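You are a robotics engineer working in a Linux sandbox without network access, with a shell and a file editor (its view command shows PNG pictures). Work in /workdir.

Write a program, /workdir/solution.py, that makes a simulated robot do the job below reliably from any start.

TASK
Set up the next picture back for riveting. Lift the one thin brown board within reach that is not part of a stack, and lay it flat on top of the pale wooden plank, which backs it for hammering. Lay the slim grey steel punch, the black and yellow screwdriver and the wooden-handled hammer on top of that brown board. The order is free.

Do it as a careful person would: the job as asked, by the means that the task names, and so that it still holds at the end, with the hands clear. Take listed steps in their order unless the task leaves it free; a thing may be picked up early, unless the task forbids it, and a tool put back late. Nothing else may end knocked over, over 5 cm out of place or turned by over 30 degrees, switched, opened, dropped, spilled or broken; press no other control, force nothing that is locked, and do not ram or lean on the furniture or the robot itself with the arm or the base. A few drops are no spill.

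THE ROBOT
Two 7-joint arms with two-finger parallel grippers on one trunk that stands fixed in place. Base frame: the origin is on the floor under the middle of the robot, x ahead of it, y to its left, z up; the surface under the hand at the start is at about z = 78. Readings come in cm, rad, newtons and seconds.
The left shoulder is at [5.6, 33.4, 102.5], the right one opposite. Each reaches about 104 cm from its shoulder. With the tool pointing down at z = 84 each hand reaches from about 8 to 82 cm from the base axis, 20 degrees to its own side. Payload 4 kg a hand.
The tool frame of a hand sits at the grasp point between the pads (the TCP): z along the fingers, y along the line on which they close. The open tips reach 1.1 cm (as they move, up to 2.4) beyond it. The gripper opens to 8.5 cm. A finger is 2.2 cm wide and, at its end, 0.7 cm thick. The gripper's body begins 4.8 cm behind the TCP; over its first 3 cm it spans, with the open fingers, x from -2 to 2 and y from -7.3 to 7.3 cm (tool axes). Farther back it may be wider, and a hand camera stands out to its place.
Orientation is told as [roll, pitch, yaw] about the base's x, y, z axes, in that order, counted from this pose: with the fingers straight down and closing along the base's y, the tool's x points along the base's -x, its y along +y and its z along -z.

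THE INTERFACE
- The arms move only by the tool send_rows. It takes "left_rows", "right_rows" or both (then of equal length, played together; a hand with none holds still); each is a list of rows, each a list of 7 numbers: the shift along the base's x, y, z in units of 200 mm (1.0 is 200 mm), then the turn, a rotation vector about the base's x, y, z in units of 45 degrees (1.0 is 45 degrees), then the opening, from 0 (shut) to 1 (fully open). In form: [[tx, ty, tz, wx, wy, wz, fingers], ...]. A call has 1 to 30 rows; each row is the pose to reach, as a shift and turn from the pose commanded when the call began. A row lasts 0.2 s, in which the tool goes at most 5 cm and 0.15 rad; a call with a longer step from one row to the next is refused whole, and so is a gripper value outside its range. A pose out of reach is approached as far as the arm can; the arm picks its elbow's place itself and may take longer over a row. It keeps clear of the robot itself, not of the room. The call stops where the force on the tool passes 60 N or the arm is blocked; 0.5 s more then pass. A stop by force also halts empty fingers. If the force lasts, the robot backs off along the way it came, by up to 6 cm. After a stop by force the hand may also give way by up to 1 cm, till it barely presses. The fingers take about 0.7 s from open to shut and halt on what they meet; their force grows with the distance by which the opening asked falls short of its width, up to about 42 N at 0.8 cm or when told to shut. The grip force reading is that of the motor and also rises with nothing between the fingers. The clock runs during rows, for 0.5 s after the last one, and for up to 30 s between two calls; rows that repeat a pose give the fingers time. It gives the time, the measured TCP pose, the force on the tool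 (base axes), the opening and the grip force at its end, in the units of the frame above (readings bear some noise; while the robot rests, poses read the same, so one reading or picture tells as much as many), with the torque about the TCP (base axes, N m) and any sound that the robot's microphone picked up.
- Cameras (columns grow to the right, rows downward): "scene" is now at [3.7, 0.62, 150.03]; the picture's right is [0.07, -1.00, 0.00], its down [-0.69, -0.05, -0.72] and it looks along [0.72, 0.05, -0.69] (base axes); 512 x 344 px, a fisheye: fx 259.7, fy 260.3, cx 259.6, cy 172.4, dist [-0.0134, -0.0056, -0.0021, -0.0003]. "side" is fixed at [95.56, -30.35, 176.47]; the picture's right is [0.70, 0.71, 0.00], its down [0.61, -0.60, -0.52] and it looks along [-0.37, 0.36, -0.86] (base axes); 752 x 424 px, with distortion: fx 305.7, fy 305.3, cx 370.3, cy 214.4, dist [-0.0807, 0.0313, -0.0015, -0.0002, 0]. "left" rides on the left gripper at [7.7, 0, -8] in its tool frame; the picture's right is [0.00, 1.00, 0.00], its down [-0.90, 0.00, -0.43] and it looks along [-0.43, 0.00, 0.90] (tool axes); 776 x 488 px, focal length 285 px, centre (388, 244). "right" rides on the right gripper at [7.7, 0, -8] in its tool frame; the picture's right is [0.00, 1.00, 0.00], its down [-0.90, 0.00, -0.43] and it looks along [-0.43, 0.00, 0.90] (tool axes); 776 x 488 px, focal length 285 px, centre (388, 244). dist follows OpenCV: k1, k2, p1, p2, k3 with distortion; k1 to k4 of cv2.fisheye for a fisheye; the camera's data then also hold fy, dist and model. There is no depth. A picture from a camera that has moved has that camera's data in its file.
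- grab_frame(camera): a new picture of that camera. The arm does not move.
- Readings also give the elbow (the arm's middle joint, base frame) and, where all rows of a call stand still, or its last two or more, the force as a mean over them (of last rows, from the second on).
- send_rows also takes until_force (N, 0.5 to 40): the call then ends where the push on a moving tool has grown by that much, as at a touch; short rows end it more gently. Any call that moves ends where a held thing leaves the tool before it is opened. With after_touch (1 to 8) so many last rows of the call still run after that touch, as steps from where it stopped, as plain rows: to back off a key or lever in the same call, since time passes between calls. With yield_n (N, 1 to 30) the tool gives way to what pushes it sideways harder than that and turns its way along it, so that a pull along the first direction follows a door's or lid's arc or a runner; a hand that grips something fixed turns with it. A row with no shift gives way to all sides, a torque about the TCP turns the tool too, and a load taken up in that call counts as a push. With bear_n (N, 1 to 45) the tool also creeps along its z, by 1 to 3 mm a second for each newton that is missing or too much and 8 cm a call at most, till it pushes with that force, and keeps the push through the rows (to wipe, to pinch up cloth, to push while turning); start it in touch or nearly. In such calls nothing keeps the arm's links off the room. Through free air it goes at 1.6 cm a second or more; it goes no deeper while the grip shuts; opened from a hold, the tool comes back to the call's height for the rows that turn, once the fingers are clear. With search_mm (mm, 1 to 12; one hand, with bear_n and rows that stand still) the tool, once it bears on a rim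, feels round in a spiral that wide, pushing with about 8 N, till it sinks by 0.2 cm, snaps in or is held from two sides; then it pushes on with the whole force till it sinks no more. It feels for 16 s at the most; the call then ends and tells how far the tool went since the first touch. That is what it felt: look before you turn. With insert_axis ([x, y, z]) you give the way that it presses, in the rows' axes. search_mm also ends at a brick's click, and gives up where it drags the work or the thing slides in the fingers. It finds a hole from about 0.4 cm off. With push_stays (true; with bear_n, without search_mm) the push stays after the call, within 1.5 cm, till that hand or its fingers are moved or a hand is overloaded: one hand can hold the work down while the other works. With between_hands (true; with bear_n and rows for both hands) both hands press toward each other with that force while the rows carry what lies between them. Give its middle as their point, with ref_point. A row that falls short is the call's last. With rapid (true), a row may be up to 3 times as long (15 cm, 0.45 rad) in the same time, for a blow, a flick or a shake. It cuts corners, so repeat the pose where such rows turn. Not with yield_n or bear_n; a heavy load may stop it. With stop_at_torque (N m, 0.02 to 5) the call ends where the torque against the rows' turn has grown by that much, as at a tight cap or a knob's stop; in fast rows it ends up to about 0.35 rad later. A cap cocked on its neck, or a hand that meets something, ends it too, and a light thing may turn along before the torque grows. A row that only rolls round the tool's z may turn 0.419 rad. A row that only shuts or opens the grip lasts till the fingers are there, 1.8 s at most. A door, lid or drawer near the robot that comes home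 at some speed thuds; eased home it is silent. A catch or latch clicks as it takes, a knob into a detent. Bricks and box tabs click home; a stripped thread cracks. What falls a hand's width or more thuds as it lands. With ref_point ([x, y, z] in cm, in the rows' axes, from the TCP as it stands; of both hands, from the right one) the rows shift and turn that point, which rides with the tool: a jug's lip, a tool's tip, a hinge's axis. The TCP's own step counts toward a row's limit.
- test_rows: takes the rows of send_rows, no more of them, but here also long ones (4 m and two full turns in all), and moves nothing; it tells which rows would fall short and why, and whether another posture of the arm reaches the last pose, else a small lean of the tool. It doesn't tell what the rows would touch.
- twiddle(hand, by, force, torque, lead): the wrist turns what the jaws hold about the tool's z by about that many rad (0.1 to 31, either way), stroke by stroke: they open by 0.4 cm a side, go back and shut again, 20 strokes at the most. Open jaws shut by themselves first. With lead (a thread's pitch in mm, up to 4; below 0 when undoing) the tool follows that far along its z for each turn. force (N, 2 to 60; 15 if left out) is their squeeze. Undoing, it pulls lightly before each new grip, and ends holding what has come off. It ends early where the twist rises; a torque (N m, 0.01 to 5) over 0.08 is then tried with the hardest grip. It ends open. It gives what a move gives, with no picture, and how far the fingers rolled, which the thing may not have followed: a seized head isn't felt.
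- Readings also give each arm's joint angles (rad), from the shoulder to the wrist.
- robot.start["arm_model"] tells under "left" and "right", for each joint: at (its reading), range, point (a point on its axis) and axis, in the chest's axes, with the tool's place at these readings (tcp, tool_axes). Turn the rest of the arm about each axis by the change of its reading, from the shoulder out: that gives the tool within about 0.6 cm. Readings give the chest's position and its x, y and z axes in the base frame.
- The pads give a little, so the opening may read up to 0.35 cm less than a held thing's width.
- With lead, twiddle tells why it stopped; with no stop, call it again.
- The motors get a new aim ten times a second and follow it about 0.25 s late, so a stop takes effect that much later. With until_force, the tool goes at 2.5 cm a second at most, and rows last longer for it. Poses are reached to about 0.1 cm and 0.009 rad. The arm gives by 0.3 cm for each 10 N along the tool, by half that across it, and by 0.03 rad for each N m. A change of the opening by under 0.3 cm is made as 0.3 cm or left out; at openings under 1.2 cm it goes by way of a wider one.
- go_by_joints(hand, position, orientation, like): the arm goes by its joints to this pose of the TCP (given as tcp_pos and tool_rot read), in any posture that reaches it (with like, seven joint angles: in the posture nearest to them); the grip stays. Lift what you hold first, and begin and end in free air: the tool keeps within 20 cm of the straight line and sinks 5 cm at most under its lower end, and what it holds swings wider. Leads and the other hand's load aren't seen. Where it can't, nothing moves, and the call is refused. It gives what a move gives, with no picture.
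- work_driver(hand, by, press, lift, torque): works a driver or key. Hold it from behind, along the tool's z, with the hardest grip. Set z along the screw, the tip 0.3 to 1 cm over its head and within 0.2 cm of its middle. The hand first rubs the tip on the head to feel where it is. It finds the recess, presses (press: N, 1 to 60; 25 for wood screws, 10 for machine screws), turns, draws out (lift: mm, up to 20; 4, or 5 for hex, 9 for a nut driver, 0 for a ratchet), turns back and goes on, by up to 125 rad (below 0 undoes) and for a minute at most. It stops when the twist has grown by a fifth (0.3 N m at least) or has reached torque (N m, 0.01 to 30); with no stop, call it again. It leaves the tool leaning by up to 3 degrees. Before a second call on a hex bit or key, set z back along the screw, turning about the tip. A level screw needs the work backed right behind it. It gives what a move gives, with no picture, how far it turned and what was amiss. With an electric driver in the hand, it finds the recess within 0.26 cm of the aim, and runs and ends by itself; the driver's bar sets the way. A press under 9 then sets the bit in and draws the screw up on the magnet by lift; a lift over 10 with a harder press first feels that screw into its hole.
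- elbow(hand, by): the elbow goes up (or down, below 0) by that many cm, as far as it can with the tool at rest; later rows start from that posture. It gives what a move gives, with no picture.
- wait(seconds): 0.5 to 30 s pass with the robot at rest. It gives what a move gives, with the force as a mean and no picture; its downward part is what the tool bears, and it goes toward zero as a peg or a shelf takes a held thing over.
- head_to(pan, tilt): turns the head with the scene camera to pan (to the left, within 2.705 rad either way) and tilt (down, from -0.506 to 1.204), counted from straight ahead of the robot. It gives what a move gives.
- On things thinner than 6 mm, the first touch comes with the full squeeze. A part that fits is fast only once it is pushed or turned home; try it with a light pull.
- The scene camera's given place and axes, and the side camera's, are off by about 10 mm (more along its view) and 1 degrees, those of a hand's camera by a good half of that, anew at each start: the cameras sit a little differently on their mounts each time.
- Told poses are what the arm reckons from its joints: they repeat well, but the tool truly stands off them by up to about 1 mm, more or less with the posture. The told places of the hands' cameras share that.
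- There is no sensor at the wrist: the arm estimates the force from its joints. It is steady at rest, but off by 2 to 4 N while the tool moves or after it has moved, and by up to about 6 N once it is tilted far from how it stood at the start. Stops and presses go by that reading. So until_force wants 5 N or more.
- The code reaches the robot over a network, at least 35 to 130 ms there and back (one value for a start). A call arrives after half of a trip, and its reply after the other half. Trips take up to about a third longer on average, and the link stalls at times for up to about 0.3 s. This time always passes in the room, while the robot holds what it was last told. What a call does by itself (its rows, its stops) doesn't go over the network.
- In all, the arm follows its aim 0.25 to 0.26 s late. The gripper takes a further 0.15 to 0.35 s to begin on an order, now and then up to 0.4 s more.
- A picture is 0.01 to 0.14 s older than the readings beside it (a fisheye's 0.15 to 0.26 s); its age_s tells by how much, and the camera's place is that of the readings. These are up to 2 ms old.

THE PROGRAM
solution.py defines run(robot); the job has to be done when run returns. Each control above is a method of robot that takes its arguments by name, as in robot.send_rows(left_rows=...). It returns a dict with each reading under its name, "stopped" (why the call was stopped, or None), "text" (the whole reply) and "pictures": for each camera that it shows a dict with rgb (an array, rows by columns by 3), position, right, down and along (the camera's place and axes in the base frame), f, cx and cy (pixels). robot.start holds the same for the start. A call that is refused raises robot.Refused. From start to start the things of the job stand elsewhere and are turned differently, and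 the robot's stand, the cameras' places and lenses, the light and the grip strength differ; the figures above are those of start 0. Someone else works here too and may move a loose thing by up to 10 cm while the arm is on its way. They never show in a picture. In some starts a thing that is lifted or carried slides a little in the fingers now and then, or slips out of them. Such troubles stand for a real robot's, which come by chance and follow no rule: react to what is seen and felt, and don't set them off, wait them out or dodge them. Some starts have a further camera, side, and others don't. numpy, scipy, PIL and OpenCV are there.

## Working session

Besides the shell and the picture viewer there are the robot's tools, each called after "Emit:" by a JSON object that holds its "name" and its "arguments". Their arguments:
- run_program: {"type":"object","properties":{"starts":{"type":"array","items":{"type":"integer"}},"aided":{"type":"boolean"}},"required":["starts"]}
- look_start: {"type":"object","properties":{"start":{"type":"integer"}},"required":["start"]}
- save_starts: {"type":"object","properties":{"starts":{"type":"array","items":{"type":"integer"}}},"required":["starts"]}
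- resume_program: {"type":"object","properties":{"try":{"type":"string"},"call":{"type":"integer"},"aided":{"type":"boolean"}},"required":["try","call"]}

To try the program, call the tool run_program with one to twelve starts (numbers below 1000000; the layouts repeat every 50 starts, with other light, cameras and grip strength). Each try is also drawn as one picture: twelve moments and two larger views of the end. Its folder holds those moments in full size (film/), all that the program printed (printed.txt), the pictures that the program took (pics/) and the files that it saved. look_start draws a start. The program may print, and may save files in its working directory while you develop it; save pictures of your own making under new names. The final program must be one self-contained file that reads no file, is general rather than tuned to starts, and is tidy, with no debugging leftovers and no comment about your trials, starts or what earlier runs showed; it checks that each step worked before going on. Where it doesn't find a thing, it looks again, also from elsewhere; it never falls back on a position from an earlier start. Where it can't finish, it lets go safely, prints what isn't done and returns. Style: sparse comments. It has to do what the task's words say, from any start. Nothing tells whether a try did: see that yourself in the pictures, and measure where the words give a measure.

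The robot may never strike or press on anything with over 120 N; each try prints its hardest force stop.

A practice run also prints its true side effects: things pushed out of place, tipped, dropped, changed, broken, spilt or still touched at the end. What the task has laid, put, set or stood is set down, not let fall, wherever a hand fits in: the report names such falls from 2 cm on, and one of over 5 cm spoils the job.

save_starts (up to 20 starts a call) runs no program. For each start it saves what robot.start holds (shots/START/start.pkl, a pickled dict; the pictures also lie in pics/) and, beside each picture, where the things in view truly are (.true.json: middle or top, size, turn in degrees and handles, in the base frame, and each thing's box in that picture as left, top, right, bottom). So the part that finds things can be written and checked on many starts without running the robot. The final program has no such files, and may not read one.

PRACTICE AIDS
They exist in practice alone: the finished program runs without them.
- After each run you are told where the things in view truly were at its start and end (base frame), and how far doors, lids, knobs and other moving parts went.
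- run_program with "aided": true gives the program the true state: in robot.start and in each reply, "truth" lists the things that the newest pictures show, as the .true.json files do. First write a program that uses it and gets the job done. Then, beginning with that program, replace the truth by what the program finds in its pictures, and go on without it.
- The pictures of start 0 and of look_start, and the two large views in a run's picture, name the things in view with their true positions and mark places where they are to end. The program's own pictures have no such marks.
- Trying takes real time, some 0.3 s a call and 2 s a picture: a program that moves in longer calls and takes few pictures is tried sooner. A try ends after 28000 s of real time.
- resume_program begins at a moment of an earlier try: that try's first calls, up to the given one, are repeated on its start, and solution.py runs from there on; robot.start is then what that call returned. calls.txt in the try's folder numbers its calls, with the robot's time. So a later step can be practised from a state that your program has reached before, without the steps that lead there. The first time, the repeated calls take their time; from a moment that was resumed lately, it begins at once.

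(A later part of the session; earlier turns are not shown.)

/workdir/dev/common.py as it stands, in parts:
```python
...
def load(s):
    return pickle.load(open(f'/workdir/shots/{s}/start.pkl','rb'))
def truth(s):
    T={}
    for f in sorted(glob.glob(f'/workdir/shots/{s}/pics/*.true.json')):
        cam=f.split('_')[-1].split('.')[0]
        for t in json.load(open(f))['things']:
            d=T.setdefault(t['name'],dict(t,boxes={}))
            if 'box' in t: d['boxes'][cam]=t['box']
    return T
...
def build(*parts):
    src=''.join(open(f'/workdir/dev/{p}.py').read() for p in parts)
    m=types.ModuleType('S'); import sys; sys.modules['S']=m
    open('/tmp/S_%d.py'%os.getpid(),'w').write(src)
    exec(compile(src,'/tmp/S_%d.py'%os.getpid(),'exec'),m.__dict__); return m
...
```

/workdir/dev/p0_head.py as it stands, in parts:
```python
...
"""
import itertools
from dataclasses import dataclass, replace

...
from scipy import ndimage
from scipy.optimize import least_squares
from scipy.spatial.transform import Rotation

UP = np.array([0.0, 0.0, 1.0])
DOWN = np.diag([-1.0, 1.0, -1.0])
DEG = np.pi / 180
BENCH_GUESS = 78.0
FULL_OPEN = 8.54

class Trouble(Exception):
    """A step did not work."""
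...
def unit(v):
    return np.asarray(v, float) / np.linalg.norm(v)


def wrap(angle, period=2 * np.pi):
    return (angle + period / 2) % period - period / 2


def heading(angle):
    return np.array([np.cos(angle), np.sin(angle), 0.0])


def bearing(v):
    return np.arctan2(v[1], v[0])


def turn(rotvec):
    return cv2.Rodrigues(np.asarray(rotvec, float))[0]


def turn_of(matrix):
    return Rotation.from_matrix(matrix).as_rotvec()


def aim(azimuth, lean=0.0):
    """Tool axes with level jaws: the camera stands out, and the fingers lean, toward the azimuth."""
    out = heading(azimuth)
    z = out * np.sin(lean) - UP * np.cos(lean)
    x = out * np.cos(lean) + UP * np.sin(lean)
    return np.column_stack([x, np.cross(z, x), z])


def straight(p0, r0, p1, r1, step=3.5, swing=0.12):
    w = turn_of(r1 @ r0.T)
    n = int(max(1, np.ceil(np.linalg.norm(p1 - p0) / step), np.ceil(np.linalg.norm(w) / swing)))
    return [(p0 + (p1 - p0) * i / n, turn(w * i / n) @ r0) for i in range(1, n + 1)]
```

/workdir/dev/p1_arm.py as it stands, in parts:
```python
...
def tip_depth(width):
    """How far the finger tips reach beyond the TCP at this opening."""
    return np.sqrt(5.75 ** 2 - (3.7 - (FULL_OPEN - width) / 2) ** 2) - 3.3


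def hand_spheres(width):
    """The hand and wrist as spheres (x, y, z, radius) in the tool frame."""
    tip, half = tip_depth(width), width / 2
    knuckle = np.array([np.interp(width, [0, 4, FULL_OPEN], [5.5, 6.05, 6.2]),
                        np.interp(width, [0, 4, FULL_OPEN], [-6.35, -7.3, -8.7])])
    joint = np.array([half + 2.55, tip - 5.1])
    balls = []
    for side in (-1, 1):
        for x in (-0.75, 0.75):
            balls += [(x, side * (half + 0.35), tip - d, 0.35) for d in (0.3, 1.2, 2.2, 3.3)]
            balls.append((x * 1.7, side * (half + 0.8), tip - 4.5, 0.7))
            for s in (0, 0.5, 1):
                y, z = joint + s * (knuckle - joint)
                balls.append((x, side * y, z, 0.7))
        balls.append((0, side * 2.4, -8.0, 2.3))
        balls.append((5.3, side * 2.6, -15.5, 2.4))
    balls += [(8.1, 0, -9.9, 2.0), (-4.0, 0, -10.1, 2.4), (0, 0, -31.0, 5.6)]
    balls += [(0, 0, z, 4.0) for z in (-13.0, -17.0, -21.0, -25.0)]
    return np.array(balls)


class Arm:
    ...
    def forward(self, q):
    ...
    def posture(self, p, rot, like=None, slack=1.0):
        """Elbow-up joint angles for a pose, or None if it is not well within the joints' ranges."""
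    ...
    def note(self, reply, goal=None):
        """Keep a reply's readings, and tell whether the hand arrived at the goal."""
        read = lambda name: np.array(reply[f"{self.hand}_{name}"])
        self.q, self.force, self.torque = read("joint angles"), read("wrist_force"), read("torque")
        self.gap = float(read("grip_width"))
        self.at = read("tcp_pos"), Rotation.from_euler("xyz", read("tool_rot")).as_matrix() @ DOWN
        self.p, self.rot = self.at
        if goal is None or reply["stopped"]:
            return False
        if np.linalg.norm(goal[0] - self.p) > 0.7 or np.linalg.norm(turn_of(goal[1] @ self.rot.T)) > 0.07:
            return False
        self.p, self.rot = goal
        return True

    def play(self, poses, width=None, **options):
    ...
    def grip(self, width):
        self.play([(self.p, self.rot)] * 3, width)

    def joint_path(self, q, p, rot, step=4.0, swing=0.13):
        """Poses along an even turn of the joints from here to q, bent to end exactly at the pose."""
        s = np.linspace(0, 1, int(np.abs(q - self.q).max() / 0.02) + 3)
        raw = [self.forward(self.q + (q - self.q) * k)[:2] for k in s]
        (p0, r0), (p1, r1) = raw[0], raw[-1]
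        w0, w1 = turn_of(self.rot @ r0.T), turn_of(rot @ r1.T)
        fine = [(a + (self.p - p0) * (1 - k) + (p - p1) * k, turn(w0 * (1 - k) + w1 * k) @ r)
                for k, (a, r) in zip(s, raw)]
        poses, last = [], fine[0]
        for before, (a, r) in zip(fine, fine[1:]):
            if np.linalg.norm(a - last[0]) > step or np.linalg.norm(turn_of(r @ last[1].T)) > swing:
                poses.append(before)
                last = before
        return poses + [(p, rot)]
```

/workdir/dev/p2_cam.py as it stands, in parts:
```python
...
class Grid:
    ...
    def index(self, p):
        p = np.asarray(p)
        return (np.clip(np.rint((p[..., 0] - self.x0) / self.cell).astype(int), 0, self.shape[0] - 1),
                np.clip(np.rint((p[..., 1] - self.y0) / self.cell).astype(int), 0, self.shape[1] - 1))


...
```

View /workdir/dev/a.png

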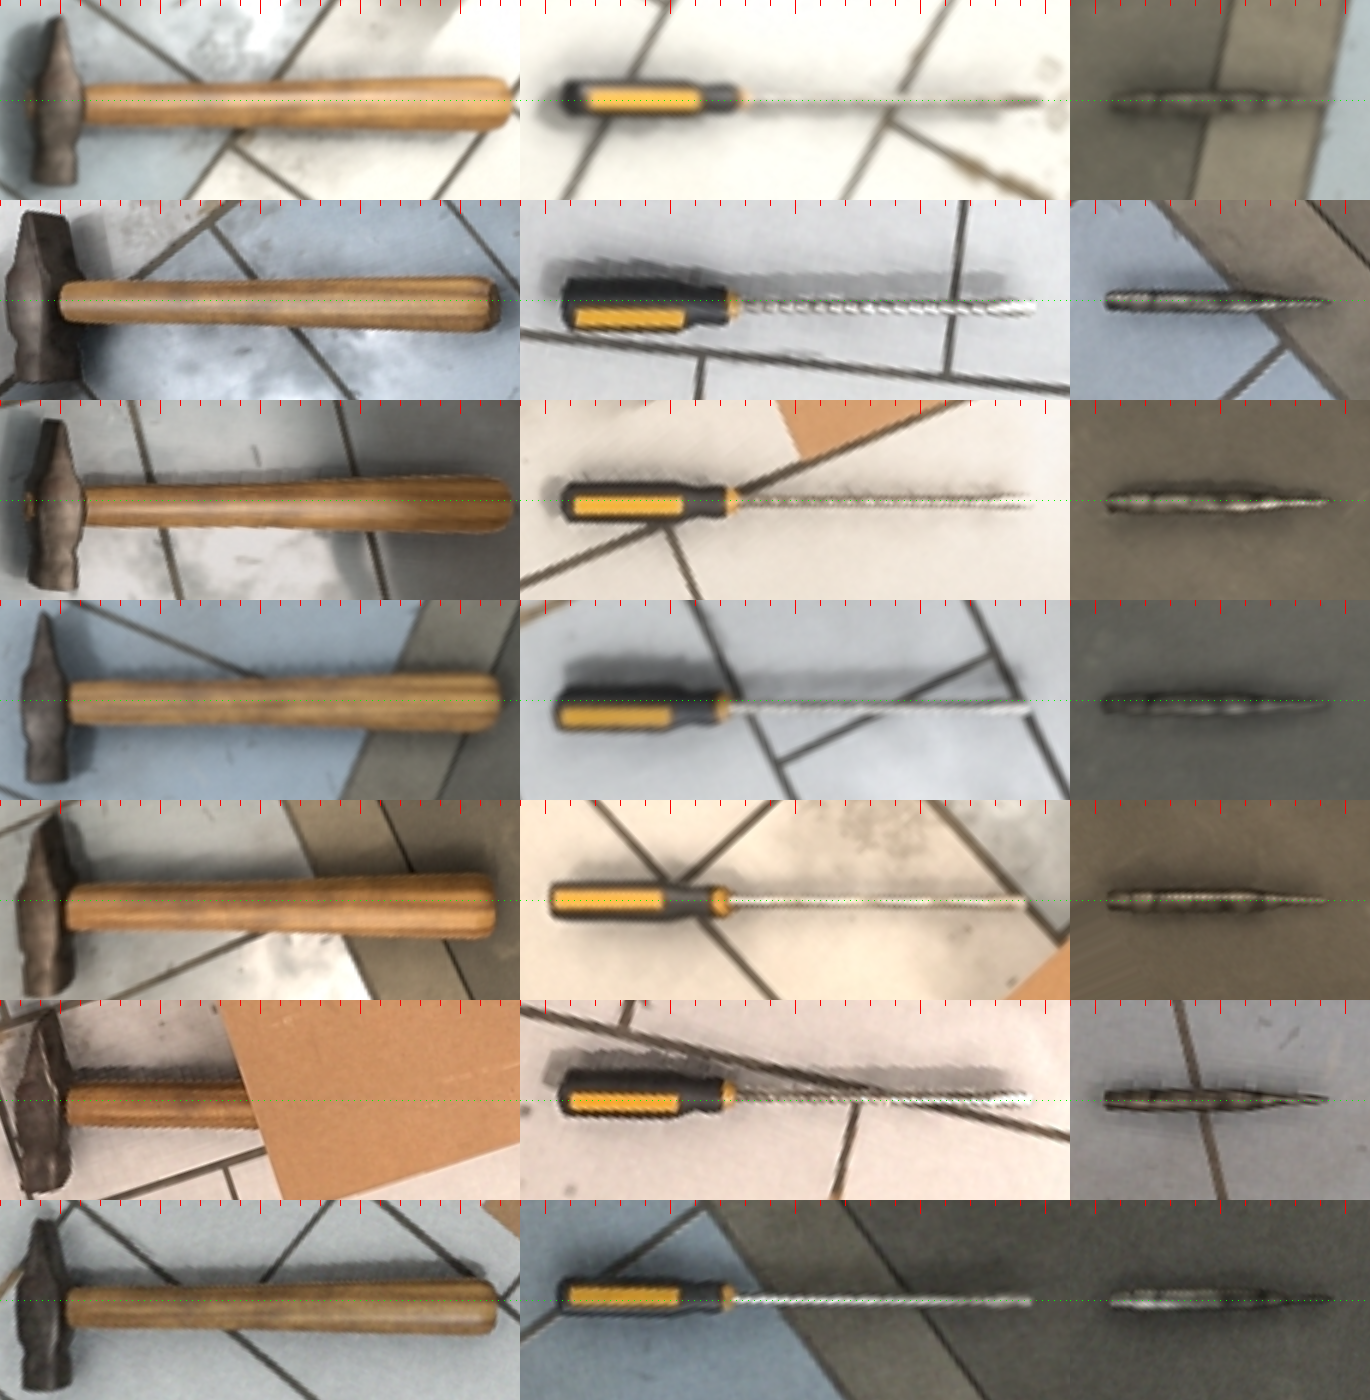

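```bash
cd /workdir/dev && python - <<'E'
import re
s=open('p0_head.py').read()
s=s.replace("from scipy.optimize import least_squares\n","from scipy.optimize import least_squares\nfrom scipy.spatial import cKDTree\n")
s=s.replace("BENCH_GUESS = 78.0\n","BENCH = 78.0\n")
s=s.replace('''def straight(''','''def sideways(azimuth, dip=0.0):
    """Tool axes with one jaw above the other, the fingers dipping toward the azimuth."""
    z = heading(azimuth) * np.cos(dip) - UP * np.sin(dip)
    x = unit(np.cross(z, UP))
    return np.column_stack([x, np.cross(z, x), z])


def straight(''')
s+='''

def carried(balls, p, rot):
    """Balls (x, y, z, radius) of a local frame, placed at a pose."""
    return np.column_stack([p + balls[:, :3] @ rot.T, balls[:, 3]])


def chain(a, b, step=0.7):
    """Balls from ball a to ball b."""
    return np.linspace(a, b, int(np.linalg.norm(np.subtract(a, b)[:3]) / step) + 2)


# ---------------------------------------------------------------- the things

SLABS = {"board": (45.0, 22.2, 0.3), "plank": (30.0, 20.0, 1.2)}


@dataclass(frozen=True)
class Tool:
    """A tool lying along its own x axis, heavy end first."""
    balls: np.ndarray
    grips: tuple
    thickness: float
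    axis_height: float
    lane: float


TOOLS = {
    "hammer": Tool(np.vstack([chain((-10.5, -3.2, 1.2, 1.2), (-10.5, 3.2, 1.2, 1.2)),
                              chain((-9.0, 0, 1.2, 0.95), (10.4, 0, 1.0, 1.3))]), (-6.5, -5.0, -3.5), 2.0, 1.15, 4.8),
    "screwdriver": Tool(np.vstack([chain((-8.6, 0, 0.85, 0.85), (-3.4, 0, 0.85, 0.85)),
                                   chain((-2.2, 0, 0.8, 0.25), (9.2, 0, 0.7, 0.25))]), (-5.0, -6.2, -7.4), 1.7, 0.85, -6.0),
    "punch": Tool(chain((-4.1, 0, 0.45, 0.45), (4.2, 0, 0.45, 0.4)), (-0.8,), 0.9, 0.45, -1.8),
}


@dataclass(frozen=True)
class Thing:
    """A thing lying level; `at` is the middle of its outline, at the height of its underside."""
    name: str
    at: np.ndarray
    yaw: float

    @property
    def axes(self):
        return turn(UP * self.yaw)

    @property
    def top(self):
        return self.at[2] + SLABS[self.name][2]

    def balls(self):
        if self.name in TOOLS:
            return carried(TOOLS[self.name].balls, self.at, self.axes)
        length, width, thickness = SLABS[self.name]
        u, v = np.meshgrid(np.linspace(-1, 1, 31) * length / 2, np.linspace(-1, 1, 15) * width / 2)
        half = np.full(u.size, thickness / 2)
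        return carried(np.column_stack([u.ravel(), v.ravel(), half, half]), self.at, self.axes)

    def inset(self, points):
        """How far inside a slab's outline the points lie, seen from above."""
        local = (np.asarray(points)[..., :3] - self.at) @ self.axes
        return np.min(np.array(SLABS[self.name][:2]) / 2 - np.abs(local[..., :2]), axis=-1)
'''
open('p0_head.py','w').write(s)

s=open('p1_arm.py').read()
i=s.index('    def joint_path(')
s=s[:i]+'''    def sweep(self, q, p, rot, lift=0.0):
        """Poses along an even turn of the joints from here to q, arched by `lift` and bent to end at the pose."""
        shares = np.linspace(0, 1, int(max(np.abs(q - self.q).max(), 3 * lift) / 0.02) + 3)
        arch = np.array([0, -self.signs[1] * lift, 0, 0, 0, 0, 0])
        raw = [self.forward(self.q + (q - self.q) * k + arch * np.sin(np.pi * k) ** 0.7)[:2] for k in shares]
        (p0, r0), (p1, r1) = raw[0], raw[-1]
        w0, w1 = turn_of(self.rot @ r0.T), turn_of(rot @ r1.T)
        fine = [(a + (self.p - p0) * (1 - k) + (p - p1) * k, turn(w0 * (1 - k) + w1 * k) @ r)
                for k, (a, r) in zip(shares, raw)]
        poses, last = [], fine[0]
        for before, (a, r) in zip(fine, fine[1:]):
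            if np.linalg.norm(a - last[0]) > 4.0 or np.linalg.norm(turn_of(r @ last[1].T)) > 0.13:
                poses.append(before)
                last = before
        return poses + [(p, rot)]

    def settle(self, q, p, rot):
        """Take the planned posture, if the arm has picked another."""
        if np.abs(self.q - q)[:4].max() < 0.25 and np.linalg.norm(self.p - p) < 0.1:
            return True
        angles = Rotation.from_matrix(rot @ DOWN).as_euler("xyz")
        try:
            reply = self.robot.go_by_joints(hand=self.hand, position=p.tolist(), orientation=angles.tolist(),
                                            like=q.tolist())
        except self.robot.Refused:
            return np.linalg.norm(self.p - p) < 0.1
        self.note(reply)
        return self.line(p, rot)
'''
s=s.replace("def hand_spheres(width):","@functools.lru_cache(None)\ndef hand_spheres(width):")
open('p1_arm.py','w').write(s)
s=open('p0_head.py').read().replace("import itertools\n","import functools\nimport itertools\n"); open('p0_head.py','w').write(s)
E
cat > p4_plan.py <<'E'


# ---------------------------------------------------------------- planning

ROBOT_BODY = np.array([(x, y, 88.0, 2.0) for x in np.arange(-4.0, 17, 2) for y in np.arange(-44.0, 45, 2)]
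                      + [(0, 0, z, 9.0) for z in np.arange(92.0, 150, 4)])


class Room:
    """What a hand has to keep clear of: the bench and slabs as floors, all else as balls."""

    def __init__(self, bench, floors, balls):
        self.bench, self.floors = bench, floors
        self.balls = np.vstack([ROBOT_BODY, *balls])
        self.tree = cKDTree(self.balls[:, :3])

    def gap(self, balls):
        distance, nearest = self.tree.query(balls[:, :3], distance_upper_bound=20)
        return np.min(np.minimum(distance, 20) - balls[:, 3] - self.balls[nearest % len(self.balls), 3])

    def headroom(self, balls):
        floor = np.full(len(balls), self.bench)
        for slab in self.floors:
            floor = np.where(slab.inset(balls) > -balls[:, 3] - 0.3, np.maximum(floor, slab.top), floor)
        return np.min(balls[:, 2] - balls[:, 3] - floor)


def along(poses, balls):
    return np.vstack([carried(balls, p, rot) for p, rot in poses])


def strain(arm, poses, like=None):
    """How awkward it is for the arm to pass through these poses; infinite if it cannot."""
    worst = 0.0
    for i, (p, rot) in enumerate(poses):
        q = arm.posture(p, rot, like, slack=0.35)
        if q is None or (i and np.abs(q - like).max() > 1.2):
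            return np.inf
        like = q
        worst = max(worst, np.sum(np.maximum(0, [0.6 - q[3], q[3] - 2.25, 0.35 - abs(q[5]), abs(q[5]) - 1.75,
                                                 abs(q[4]) - 2.3, abs(q[6]) - 2.5])))
    return worst


def crowding(gap, needed, wanted):
    return np.inf if gap < needed else max(0.0, wanted - gap) / (wanted - needed)


@dataclass(frozen=True)
class Pinch:
    """A grip on a tool: where along it, how the hand leans, and whether the hand faces its heavy end."""
    name: str
    offset: float
    lean: float
    facing: float

    def pose(self, thing, skew=0.0):
        """The hand's pose with the fingers' lowest corner on what the tool lies on."""
        tool = TOOLS[self.name]
        rot = aim(thing.yaw + self.facing + skew, self.lean)
        tip = tip_depth(tool.thickness)
        x, z = np.meshgrid(np.linspace(-1.1, 1.1, 12), np.linspace(tip - 3.7, tip, 24))
        pad = np.column_stack([x.ravel(), np.zeros(x.size), z.ravel()]) @ rot.T
        drop = pad[:, 2].min()
        middle = pad[np.abs(pad[:, 2] - drop - tool.axis_height + 0.1) < 0.2].mean(axis=0)
        return thing.at + heading(thing.yaw) * self.offset - [middle[0], middle[1], drop], rot


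def column(p, rot, heights=(0.15, 1.2, 2.5, 5.0, 8.0, 12.0)):
    return [(p + UP * h, rot) for h in heights]


def rank_grips(arm, room, thing):
    """Ways to pick a tool up, best first, as (cost, pinch, skew, opening)."""
    tool, options = TOOLS[thing.name], []
    itself = Room(room.bench, [], [thing.balls()])
    for offset, facing, lean in itertools.product(tool.grips, (0, np.pi), (0, 12, -12, 24, -24, 35, 45, 52, 58, 62)):
        pinch = Pinch(thing.name, offset, lean * DEG, facing)
        for skew in (0,) if thing.name == "punch" else (0, 12, -12, 24, -24, 34, -34, 42, -42, 50, -50, 56, -56):
            if abs(skew) > 24 and thing.name == "hammer":
                continue
            poses = column(*pinch.pose(thing, skew * DEG))
            cost = 2 * strain(arm, poses[::5]) + (lean / 45) ** 2 + (skew / 20) ** 2 + 0.3 * tool.grips.index(offset)
            if cost == np.inf or room.headroom(carried(hand_spheres(2.0)[np.abs(hand_spheres(2.0)[:, 3]) > 0.5], *poses[0])) < 0.4:
                continue
            widths = {}
            for width in (tool.thickness + 1.6, tool.thickness + 2.6, tool.thickness + 3.8, 7.0, FULL_OPEN):
                hand = along(poses, hand_spheres(width))
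                widths[width] = (2 * crowding(room.gap(hand), 0.3, 2.0) + 1.5 * crowding(itself.gap(hand), 0.25, 1.6)
                                 + 0.02 * width)
            width = min(widths, key=widths.get)
            options.append((cost + widths[width], pinch, skew * DEG, width))
    return sorted((o for o in options if o[0] < np.inf), key=lambda o: o[0])


def best_spot(arm, room, pinch, spots):
    """The cheapest of the (cost, thing) spots at which this grip can lay the tool, as (cost, thing)."""
    best = np.inf, None
    for cost, spot in spots:
        if cost >= best[0]:
            break
        poses = column(*pinch.pose(spot))
        cost += 2 * strain(arm, poses[::5])
        if cost < best[0]:
            hand = along(poses, hand_spheres(TOOLS[spot.name].thickness + 1.4))
            cost += crowding(room.gap(hand), 0.5, 1.5) + crowding(room.gap(spot.balls()), 0.8, 2.0)
            best = min(best, (cost, spot), key=lambda b: b[0])
    return best


def plan_transfer(arm, room, thing, spots):
    """A grip and a spot that suit each other, as (pinch, skew, opening, spot)."""
    best, known = (np.inf,), {}
    for cost, pinch, skew, width in rank_grips(arm, room, thing):
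        if cost >= best[0]:
            break
        if pinch not in known:
            known[pinch] = best_spot(arm, room, pinch, spots)
        best = min(best, (cost + known[pinch][0], pinch, skew, width, known[pinch][1]), key=lambda b: b[0])
    if best[0] == np.inf:
        raise Trouble(f"found no way to move the {thing.name}")
    return best[1:]


def spots_on_board(name, board, plank, side):
    """Places on the board over the plank, by rising cost; each tool prefers a lane of its own."""
    tool, spots = TOOLS[name], []
    middle = ((plank.at - board.at) @ board.axes)[0]
    for u, v, yaw in itertools.product(np.arange(-8, 8.1, 2), np.arange(-4.5, 4.6, 1.5),
                                       (0, 15, -15, 30, -30, 180, 165, 195, 150, 210)):
        at = board.at + board.axes @ [middle + u, tool.lane * side + v, SLABS["board"][2]]
        spot = Thing(name, at, board.yaw + yaw * DEG)
        support = plank.inset(at + heading(spot.yaw) * tool.grips[0])
        cost = (crowding(board.inset(spot.balls()).min(), 2.0, 3.0) + crowding(support, 1.0, 3.5)
                + 0.05 * abs(u) + 0.6 * abs(v) + 0.06 * abs(wrap(yaw, 180)))
        spots.append((cost, spot))
    return sorted((s for s in spots if s[0] < np.inf), key=lambda s: s[0])


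def board_grip(board, skew):
    """The pose that pinches the board's near end; the board's yaw points to its far end."""
    rot = sideways(board.yaw + skew)
    length, _, thickness = SLABS["board"]
    return board.at + board.axes @ [-length / 2, 0, thickness / 2] + rot[:, 2] * (1.0 - 1.1 * abs(np.tan(skew))), rot


def laying(board, skew, bench):
    """The stages of laying the board down: its far end first, then its near end let down on the lower finger."""
    p, rot = board_grip(board, skew)
    far = board.at + board.axes[:, 0] * SLABS["board"][0] / 2
    tilt = turn(board.axes[:, 1] * 11 * DEG)
    p, rot = np.r_[far[:2], bench + 0.2] + tilt @ (p - far) - board.axes[:, 0] * 0.7, tilt @ rot
    rest = np.array([0, LAY_OPENING / 2, -1.0])
    corner = np.array([0, LAY_OPENING / 2 + 0.7, tip_depth(LAY_OPENING)])
    steep = sideways(bearing(rot[:, 2]), 40 * DEG)
    start = p + rot @ rest
    end = np.r_[start[:2], bench + 0.25 + (steep @ (rest - corner))[2]]
    lower = [(a - r @ rest, r) for a, r in straight(start, rot, end, steep, 0.6, 0.06)]
    out = lower[-1][0] - heading(bearing(rot[:, 2])) * 4.5
    return (p, rot), lower, (out, steep)


def rank_layings(arm, room, board, plank, skews):
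    """Ways to lay the board on the plank, best first, as (cost, skew, the laid board)."""
    options = []
    for yaw, u, v in itertools.product(np.r_[wrap(plank.yaw, np.pi / 2) / DEG + [90, 180], np.arange(50, 141, 6)],
                                       (0, 2, -2, 4, -4, 6, -6), (0, 1.5, -1.5, 3, -3)):
        laid = Thing("board", plank.at + turn(UP * yaw * DEG) @ [u, v, SLABS["plank"][2]], yaw * DEG)
        askew = abs(wrap(laid.yaw - plank.yaw, np.pi / 2))
        cost = (0.25 * abs(u) + 0.4 * abs(v) + 1.5 * min(askew / (20 * DEG), 1) + abs(np.sin(laid.yaw - plank.yaw))
                + crowding(plank.inset(laid.at), 4.5, 7.0) + crowding(-plank.inset(board_grip(laid, 0)[0]), 2.0, 4.0))
        if cost < np.inf and abs(yaw - 95) < 50:
            options.append((cost, laid))
    ranked = []
    for cost, laid in sorted(options, key=lambda o: o[0]):
        if ranked and cost > min(r[0] for r in ranked):
            break
        sheet = laid.balls()
        sheet = np.vstack([sheet + [0, 0, h, 0] for h in (-0.8, 2, 5, 8)])
        cost += 3 * crowding(room.gap(sheet), 0.7, 2.5)
        for skew, extra in skews.items() if cost < np.inf else ():
            rest, lower, out = laying(laid, skew, room.bench)
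            poses = [(rest[0] + UP * 7, rest[1]), rest, lower[len(lower) // 2], lower[-1], out, (out[0] + UP * 12, out[1])]
            total = cost + extra + 3 * strain(arm, poses)
            if total < np.inf:
                ranked.append((total + 2 * crowding(room.gap(along(poses, hand_spheres(LAY_OPENING))), 0.4, 2.0), skew, laid))
    return sorted((r for r in ranked if r[0] < np.inf), key=lambda r: r[0])
E
sed -i 's/^FULL_OPEN = 8.54/FULL_OPEN = 8.54\nLAY_OPENING = 3.8/' p0_head.py
cat > stub.py <<'E'
import numpy as np
def things_of(S,T):
    D=S.DEG; out={}
    for n,k in (('work board','board'),('scrap plank','plank'),('hammer','hammer'),('screwdriver','screwdriver'),('nail punch','punch')):
        if n in T:
            t=T[n]; c=np.array(t['centre'],float); c[2]=c[2]-t['size'][2]/2 if k=='board' else 78.0
            yaw=t['yaw']*D
            if k=='board': yaw=np.pi/2+S.wrap(yaw-np.pi/2,np.pi)
            out[k]=S.Thing(k,c,yaw)
    return out
def box(c,l,w,h,yaw=0):
    g=np.array([(x,y,z) for x in np.arange(-l/2+.5,l/2) for y in np.arange(-w/2+.5,w/2) for z in np.arange(h-.5,0,-1)])
    R=np.array([[np.cos(yaw),-np.sin(yaw),0],[np.sin(yaw),np.cos(yaw),0],[0,0,1]])
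    return np.column_stack([g@R.T+[c[0],c[1],78],np.full(len(g),.5)])
def clutter(b):
    o=b[:2]-[72,23]; tub=box(b,12,12,9.3); tub=tub[np.hypot(*(tub[:,:2]-b[:2]).T)<5.6]
    return [tub,box(o+[88,-42],19,19,6.5,0.75),box(o+[64,59],14.4,11,1.6),box(o+[77,-70],35,30,14),box(o+[39,80],3.5,18.5,1.7)]
E
cat > plantest.py <<'E'
from common import *
import stub,time,sys
S=build('p0_head','p1_arm','p4_plan'); D=S.DEG
for s in map(int,sys.argv[1:]) if sys.argv[1:] else range(40):
    A=S.Arm(types.SimpleNamespace(start=load(s)),'right'); T=stub.things_of(S,truth(s)); C=stub.clutter(T['board'].at)
    t=time.time()
    room=S.Room(78,[T['plank']],C+[T[n].balls() for n in S.TOOLS])
    skews={}
    for k in range(-30,31,10):
        p,rot=S.board_grip(T['board'],k*D); poses=[(p-rot[:,2]*7+S.UP*12,rot),(p-rot[:,2]*7,rot),(p,rot),(p+S.UP*5,rot)]
        c=(k/25)**2+3*S.strain(A,poses)+2*S.crowding(room.gap(S.along(poses,S.hand_spheres(3.4))),0.4,2)
        if c<np.inf: skews[k*D]=c
    r=S.rank_layings(A,room,T['board'],T['plank'],skews)
    line='%2d '%s
    if not r:
        r=S.rank_layings(A,S.Room(78,[T['plank']],C),T['board'],T['plank'],skews); line+='BLOCKED '
        if not r: print(line,'none',skews); continue
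    c,k,laid=r[0]; line+='c%.1f k%d yaw%d(%d) d%s |'%(c,round(k/D),laid.yaw/D,T['plank'].yaw/D%180,np.round((laid.at-T['plank'].at)[:2]@laid.axes[:2,:2],1))
    T['board']=laid
    for n in ('screwdriver','hammer','punch'):
        room=S.Room(78,[T['plank'],laid],C+[T[m].balls() for m in S.TOOLS if m!=n])
        try:
            pin,sk,w,spot=S.plan_transfer(A,room,T[n],S.spots_on_board(n,laid,T['plank'],1))
            line+=' %s o%.1f l%d k%d w%.1f %s y%d|'%(n[0],pin.offset,round(pin.lean/D),round(sk/D),w,np.round((spot.at-laid.at)@laid.axes)[:2].astype(int),round((spot.yaw-laid.yaw)/D)); T[n]=spot
        except S.Trouble as e: line+=' %s FAIL |'%n
    print(line,'%.1fs'%(time.time()-t))
E
python plantest.py
```

```text
Traceback (most recent call last):
  File "/workdir/dev/plantest.py", line 13, in <module>
    r=S.rank_layings(A,room,T['board'],T['plank'],skews)
  File "/tmp/S_2249.py", line 442, in rank_layings
    for yaw, u, v in itertools.product(np.r_[wrap(plank.yaw, np.pi / 2) / DEG + [90, 180], np.arange(50, 141, 6)],
                                             ~~~~~~~~~~~~~~~~~~~~~~~~~~~~~~~~~^~~~~~~~~~~
TypeError: unsupported operand type(s) for +: 'float' and 'list'
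```

```bash
cd /workdir/dev && sed -i 's|np.r_\[wrap(plank.yaw, np.pi / 2) / DEG + \[90, 180\], np.arange(50, 141, 6)\]|[wrap(plank.yaw, np.pi / 2) / DEG + 90, *range(50, 141, 6)]|' p4_plan.py && python plantest.py
```

```text
 0 BLOCKED c1.7 k-10 yaw86(171) d[0. 0.] | s o-5.0 l58 k-24 w7.0 [ 0 -6] y0| h o-6.5 l0 k0 w5.8 [0 5] y180| p o-0.8 l12 k0 w4.7 [ 0 -2] y0| 1.5s
 1 c2.8 k-20 yaw104(63) d[0. 0.] | s o-5.0 l52 k0 w5.5 [ 2 -6] y0| h o-6.5 l0 k0 w5.8 [0 5] y0| p o-0.8 l0 k0 w4.7 [ 0 -2] y0| 1.0s
 2 c2.9 k0 yaw74(72) d[0. 0.] | s o-5.0 l58 k-50 w8.5 [ 0 -6] y0| h o-6.5 l24 k0 w5.8 [0 5] y180| p o-0.8 l12 k0 w4.7 [-4 -2] y180| 1.1s
 3 c1.2 k-10 yaw86(87) d[-4. -0.] | s o-5.0 l45 k-12 w5.5 [ 4 -6] y0| h o-6.5 l12 k0 w7.0 [4 5] y0| p o-0.8 l24 k0 w4.7 [ 0 -2] y0| 0.9s
 4 c0.2 k-10 yaw97(97) d[0. 0.] | s o-5.0 l45 k0 w5.5 [ 0 -6] y0| h o-6.5 l0 k0 w5.8 [0 5] y0| p o-0.8 l0 k0 w4.7 [ 0 -2] y0| 0.9s
 5 c2.5 k-10 yaw98(73) d[0. 0.] | s o-5.0 l45 k12 w5.5 [ 0 -6] y180| h o-6.5 l0 k0 w5.8 [0 5] y0| p o-0.8 l0 k0 w4.7 [ 0 -2] y0| 1.5s
 6 c2.9 k-10 yaw92(179) d[0. 0.] | s o-5.0 l58 k-12 w5.5 [ 0 -6] y0| h o-6.5 l0 k0 w5.8 [0 5] y180| p o-0.8 l0 k0 w4.7 [ 0 -2] y0| 0.9s
 7 c0.2 k-10 yaw99(99) d[0. 0.] | s o-5.0 l58 k42 w8.5 [ 0 -6] y0| h o-6.5 l12 k0 w7.0 [-4  5] y0| p o-0.8 l-24 k0 w4.7 [-8 -2] y0| 1.1s
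 8 c3.3 k-10 yaw121(151) d[ 0. -3.] | s o-5.0 l35 k0 w5.5 [-8 -6] y180| h o-6.5 l0 k0 w5.8 [0 5] y0| p o-0.8 l0 k0 w4.7 [ 0 -2] y0| 1.6s
 9 c1.7 k-10 yaw80(167) d[0. 0.] | s o-6.2 l45 k0 w5.5 [ 0 -6] y0| h o-6.5 l12 k0 w5.8 [0 5] y180| p o-0.8 l0 k0 w4.7 [ 0 -2] y0| 0.7s
10 c0.2 k-10 yaw111(111) d[0. 0.] | s o-5.0 l52 k34 w7.0 [ 0 -6] y180| h o-6.5 l24 k0 w8.5 [0 5] y0| p o-0.8 l0 k0 w4.7 [ 0 -2] y0| 0.7s
11 c0.4 k-10 yaw115(115) d[0. 0.] | s o-5.0 l0 k0 w5.5 [ 0 -6] y0| h o-5.0 l52 k24 w8.5 [0 5] y0| p o-0.8 l-12 k0 w4.7 [ 0 -2] y0| 1.9s
12 c0.6 k-10 yaw91(91) d[0. 0.] | screwdriver FAIL | h o-6.5 l12 k0 w5.8 [0 5] y180| p o-0.8 l0 k0 w4.7 [ 0 -2] y0| 0.8s
13 c0.2 k-10 yaw111(111) d[0. 0.] | s o-5.0 l24 k0 w5.5 [ 0 -6] y0| h o-6.5 l45 k0 w8.5 [0 5] y0| p o-0.8 l24 k0 w4.7 [ 0 -2] y0| 2.2s
14 c1.2 k-10 yaw107(17) d[0. 0.] | s o-5.0 l35 k0 w5.5 [ 0 -6] y0| h o-6.5 l35 k12 w8.5 [0 5] y180| p o-0.8 l12 k0 w4.7 [ 0 -2] y0| 0.6s
15 c1.6 k-10 yaw86(76) d[0. 0.] | s o-5.0 l35 k0 w5.5 [ 2 -6] y0| h o-6.5 l24 k0 w5.8 [0 5] y180| p o-0.8 l12 k0 w4.7 [-2 -2] y0| 0.9s
16 c2.2 k-10 yaw128(127) d[2. 0.] | s o-6.2 l62 k42 w8.5 [ 6 -6] y0| h o-6.5 l0 k0 w5.8 [-2  5] y0| p o-0.8 l-24 k0 w4.7 [-2 -2] y180| 0.9s
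17 c2.0 k0 yaw98(98) d[0. 0.] | s o-5.0 l58 k42 w8.5 [ 0 -6] y180| h o-6.5 l0 k0 w5.8 [0 5] y0| p o-0.8 l-12 k0 w4.7 [ 0 -2] y0| 1.0s
18 c0.5 k-10 yaw83(83) d[0. 0.] | s o-5.0 l52 k-12 w5.5 [ 0 -6] y0| h o-6.5 l24 k0 w5.8 [0 5] y0| p o-0.8 l12 k0 w4.7 [ 0 -2] y0| 0.6s
19 c2.4 k-10 yaw116(162) d[0. 0.] | screwdriver FAIL | h o-3.5 l52 k-12 w5.8 [2 5] y0| p o-0.8 l-24 k0 w4.7 [-6 -2] y180| 0.8s
20 c2.6 k-10 yaw80(157) d[2. 0.] | s o-5.0 l0 k0 w5.5 [-2 -6] y0| h o-3.5 l52 k12 w5.8 [-2  5] y180| p o-0.8 l0 k0 w4.7 [-2 -2] y0| 2.5s
21 c2.6 k-10 yaw80(164) d[2. 0.] | s o-6.2 l62 k-34 w8.5 [-2 -6] y0| h o-6.5 l12 k0 w5.8 [-2  5] y180| p o-0.8 l12 k0 w4.7 [-2 -2] y0| 0.7s
22 c2.3 k-10 yaw110(136) d[0. 0.] | s o-5.0 l24 k0 w5.5 [-2 -6] y180| h o-6.5 l35 k0 w8.5 [2 5] y0| p o-0.8 l12 k0 w4.7 [ 0 -2] y0| 0.9s
23 c1.3 k-10 yaw88(178) d[0. 0.] | s o-5.0 l58 k24 w7.0 [ 0 -6] y0| h o-6.5 l0 k0 w5.8 [0 5] y0| p o-0.8 l12 k0 w4.7 [ 0 -2] y0| 0.6s
24 c0.6 k-10 yaw110(115) d[0. 0.] | s o-5.0 l45 k0 w4.3 [ 0 -6] y180| h o-6.5 l35 k-12 w8.5 [0 5] y180| p o-0.8 l-24 k0 w4.7 [-2 -2] y0| 0.6s
25 c7.5 k0 yaw80(86) d[4.  1.5] | s o-5.0 l58 k0 w5.5 [-4 -6] y0| h o-6.5 l12 k0 w5.8 [-4  5] y180| p o-0.8 l0 k0 w4.7 [-4 -2] y0| 1.0s
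26 c1.4 k-10 yaw100(100) d[0. 0.] | s o-5.0 l58 k12 w5.5 [ 0 -6] y0| h o-6.5 l-12 k0 w5.8 [0 5] y0| p o-0.8 l0 k0 w4.7 [ 0 -2] y0| 0.9s
27 c1.7 k-10 yaw92(85) d[0. 0.] | s o-5.0 l0 k0 w5.5 [ 0 -6] y0| h o-6.5 l0 k0 w5.8 [0 5] y0| p o-0.8 l0 k0 w4.7 [ 0 -2] y0| 2.4s
28 c4.6 k-20 yaw121(175) d[0. 0.] | s o-5.0 l35 k0 w5.5 [ 0 -6] y-15| h o-6.5 l24 k0 w5.8 [0 5] y180| p o-0.8 l35 k0 w4.7 [ 2 -2] y0| 3.3s
29 c4.8 k-30 yaw104(90) d[0. 0.] | s o-5.0 l35 k24 w7.0 [ 2 -6] y0| h o-6.5 l0 k0 w5.8 [0 5] y0| p o-0.8 l0 k0 w4.7 [ 0 -2] y0| 1.6s
30 c3.8 k-10 yaw110(148) d[2. 0.] | s o-5.0 l45 k0 w5.5 [-2 -6] y0| h o-6.5 l12 k0 w7.0 [0 5] y0| p o-0.8 l35 k0 w4.7 [-4 -2] y0| 1.4s
31 c1.2 k-10 yaw111(21) d[0. 0.] | s o-5.0 l58 k24 w7.0 [-4 -6] y180| h o-6.5 l24 k0 w5.8 [-2  5] y180| p o-0.8 l-24 k0 w4.7 [-6 -2] y180| 1.0s
32 c1.5 k-10 yaw92(0) d[0. 0.] | s o-5.0 l0 k0 w5.5 [ 0 -6] y0| h o-5.0 l35 k-12 w8.5 [0 5] y0| p o-0.8 l-12 k0 w4.7 [ 0 -2] y0| 2.2s
33 c0.2 k-10 yaw114(114) d[0. 0.] | s o-5.0 l0 k0 w5.5 [ 0 -6] y0| h o-6.5 l24 k0 w8.5 [0 5] y0| p o-0.8 l0 k0 w4.7 [ 0 -2] y0| 1.7s
34 c0.3 k-10 yaw87(87) d[0. 0.] | s o-5.0 l58 k34 w8.5 [ 0 -6] y0| h o-5.0 l58 k-24 w8.5 [0 5] y180| p o-0.8 l12 k0 w4.7 [ 0 -2] y180| 0.3s
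35 c0.2 k-10 yaw104(104) d[0. 0.] | s o-5.0 l35 k0 w5.5 [ 0 -6] y0| h o-6.5 l35 k0 w8.5 [0 5] y0| p o-0.8 l-24 k0 w4.7 [ 0 -2] y180| 0.6s
36 c1.3 k-10 yaw80(79) d[-2. -0.] | s o-5.0 l45 k0 w5.5 [ 2 -6] y0| h o-6.5 l24 k0 w5.8 [0 5] y180| p o-0.8 l12 k0 w4.7 [-4 -2] y180| 0.6s
37 c1.2 k-10 yaw92(1) d[0. 0.] | s o-5.0 l52 k-24 w7.0 [ 0 -6] y0| h o-6.5 l12 k0 w7.0 [0 5] y0| p o-0.8 l24 k0 w4.7 [-2 -2] y0| 1.5s
38 c2.5 k-10 yaw98(52) d[0. 0.] | s o-5.0 l45 k-24 w7.0 [ 2 -6] y0| h o-6.5 l0 k0 w5.8 [0 5] y0| p o-0.8 l-24 k0 w4.7 [ 0 -2] y180| 1.7s
39 c0.2 k-10 yaw89(89) d[0. 0.] | s o-7.4 l62 k-42 w7.0 [ 0 -6] y0| h o-6.5 l12 k0 w7.0 [-2  5] y0| p o-0.8 l24 k0 w4.7 [-4 -2] y0| 0.9s
```

```bash
cd /workdir/dev && cat > p5_move.py <<'E'


# ---------------------------------------------------------------- moving things

NOTHING = np.zeros((0, 4))


def park(arm):
    """Swing the idle left arm out of the way."""
    offset = arm.p - arm.shoulder
    start, swing, radius = bearing(offset), 60 * DEG - bearing(offset), np.hypot(*offset[:2])
    shares = np.linspace(0, 1, int(abs(swing) / 0.1) + 9)[1:]
    arm.play([(arm.shoulder + heading(start + swing * k) * (radius + (35 - radius) * k)
               + UP * (offset[2] + (11 - offset[2]) * min(1, 2 * k)), turn(UP * swing * k) @ arm.rot) for k in shares])


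def travel(arm, room, p, rot, width=None, load=NOTHING):
    """Move through free air to a pose, arching over what is in the way."""
    q = arm.posture(p, rot, slack=0.35)
    if q is None:
        raise Trouble("a pose is out of reach")
    width = arm.width if width is None else width
    body = np.vstack([hand_spheres(max(width, arm.width, 2.0)), load])

    def margin(poses):
        balls = along(poses, body)
        return min(room.gap(balls), room.headroom(balls))

    for _ in range(2):
        wanted = min(5.0, margin([(arm.p, arm.rot), (p, rot)]) - 0.7)
        paths = (arm.sweep(q, p, rot, lift) for lift in (0, 0.1, 0.2, 0.32, 0.45))
        arrived = arm.play(max(paths, key=lambda poses: min(margin(poses), wanted)), width, **({}))
        LOG("travel", arrived, arm.p, arm.q, q)
        if arm.settle(q, p, rot) if arrived else False:
            return
    if not arm.settle(q, p, rot):
        raise Trouble("the arm did not get to a pose")


def touch(arm, depth, force=6.0):
    """Feel down by at most `depth`; the height at which the hand met something, or None."""
    end = arm.p - UP * depth
    arm.line(end, step=0.12, until_force=force)
    LOG("touch", arm.at[0], end, arm.force, arm.stopped)
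    return arm.at[0][2] if arm.stopped else None


def holds(arm, name):
    thickness = TOOLS[name].thickness if name in TOOLS else SLABS[name][2]
    return max(0.12, thickness - 0.5) < arm.gap < thickness + 0.6


def pick(arm, room, thing, pinch, skew, width):
    """Lift a tool; returns how far over its planned height the hand took it."""
    p, rot = pinch.pose(thing, skew)
    shorter = (tip_depth(TOOLS[thing.name].thickness) - tip_depth(width)) * np.cos(pinch.lean)
    arm.line(p + UP * 3.5, rot, step=2.0) and arm.line(p + UP * (0.7 - shorter), step=0.5, until_force=9)
    met = touch(arm, 1.3)
    rise = 0.15 + (0.0 if met is None else met + shorter - p[2])
    LOG("rise", rise)
    arm.line(p + UP * rise, rot, step=0.5)
    arm.grip(0)
    LOG("grip", arm.gap, arm.force)
    arm.line(p + UP * 2, rot, step=0.7) and arm.line(p + UP * 12, rot, step=2.5)
    LOG("lifted", arm.gap, arm.force)
    return rise


def put(arm, room, spot, pinch, rise):
    p, rot = pinch.pose(spot)
    load = carried(carried(spot.balls(), -p, np.eye(3)), np.zeros(3), rot.T)
    travel(arm, room, p + UP * 12, rot, load=load)
    LOG("over", arm.gap)
    arm.robot.grab_frame(camera="right")
    arm.line(p + UP * 4, step=2.0) and arm.line(p + UP * (rise + 0.6), step=0.5, until_force=9)
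    touch(arm, 0.6)
    arm.grip(TOOLS[spot.name].thickness + 1.4)
    arm.line(arm.p + UP * 2, step=0.7) and arm.line(p + UP * 12, rot, step=2.5)
    arm.robot.grab_frame(camera="right")
E
python - <<'E'
s=open('/workdir/dev/p1_arm.py').read()
s=s.replace('''        self.gap = float(read("grip_width"))
''','''        self.gap, self.stopped = float(read("grip_width")), reply.get("stopped")
''').replace('''if goal is None or reply["stopped"]:''','''if goal is None or self.stopped:''')
open('/workdir/dev/p1_arm.py','w').write(s)
E
cat > e6.py <<'E'

import types,sys,time
np.set_printoptions(precision=2,suppress=True,linewidth=170)
_f=open('log.txt','w')
def LOG(*a): print(*a,file=_f,flush=True)
def run(robot):
    S=types.SimpleNamespace(**globals())
    TT={t['name']:t for t in robot.start['truth']}
    def see(c):
        for t in robot.grab_frame(camera=c).get('truth',[]): TT[t['name']]=t
    L,A=Arm(robot,'left'),Arm(robot,'right')
    park(L); A.line(A.p+[0,0,112-A.p[2]]); see('scene')
    T=things_of(S,TT); C=clutter(T['board'].at); D=DEG
    room=Room(78,[T['plank']],C+[T[n].balls() for n in TOOLS if n in T])
    skews={}
    for k in range(-30,31,10):
        p,rot=board_grip(T['board'],k*D); poses=[(p-rot[:,2]*7+UP*12,rot),(p-rot[:,2]*7,rot),(p,rot),(p+UP*5,rot)]
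        c=(k/25)**2+3*strain(A,poses)+2*crowding(room.gap(along(poses,hand_spheres(3.4))),0.4,2)
        if c<np.inf: skews[k*D]=c
    c,k,laid=rank_layings(A,room,T['board'],T['plank'],skews)[0]
    g,rot=board_grip(T['board'],k)
    travel(A,Room(78,[T['plank'],T['board']],C),g-rot[:,2]*7+UP*12,rot,3.4)
    A.line(g-rot[:,2]*7); A.line(g,step=2); A.grip(0); A.line(g+UP*5,step=1); LOG('board',A.gap)
    rest,lower,out=laying(laid,k,78); p,r=board_grip(laid,k)
    LOG(A.line(np.r_[p[:2],93],r,step=2.5,swing=0.06)); see('scene')
    LOG(A.line(rest[0]+UP*3,rest[1],step=1.5,swing=0.04),A.line(rest[0],step=0.6),A.gap)
    A.grip(LAY_OPENING); LOG(A.play(lower),A.line(out[0],step=0.5),A.line(out[0]+UP*12),A.q)
    for n in ('screwdriver','hammer','punch'):
        see('scene'); T=things_of(S,TT); LOG(n,T['board'],laid)
        for m in TOOLS:
            if T['board'].inset(T[m].at)>0: T[m]=replace(T[m],at=T[m].at+UP*1.5)
        room=Room(78,[T['plank'],T['board']],C+[T[m].balls() for m in TOOLS if m!=n])
        try:
            pin,sk,w,spot=plan_transfer(A,room,T[n],spots_on_board(n,T['board'],T['plank'],1))
        except Trouble as e: print(e); continue
        LOG(pin,sk,w,spot)
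        p,rot=pin.pose(T[n],sk)
        travel(A,room,p+UP*12,rot,w); see('right'); T2=things_of(S,TT)[n]
        if np.linalg.norm(T2.at-T[n].at)>0.5: print(n,'moved',T[n],T2); T[n]=T2
        rise=pick(A,room,T[n],pin,sk,w); see('right')
        put(A,room,spot,pin,rise); see('right')
        e=things_of(S,TT)[n]; print(n,'lean',round(pin.lean/D),'skew',round(sk/D),'rise %.2f'%rise,'err',(e.at-spot.at)[:2],round(wrap(e.yaw-spot.yaw)/D))
E
cat p0_head.py p1_arm.py p4_plan.py p5_move.py stub.py e6.py > ../solution.py
```

```text
(no output)
```

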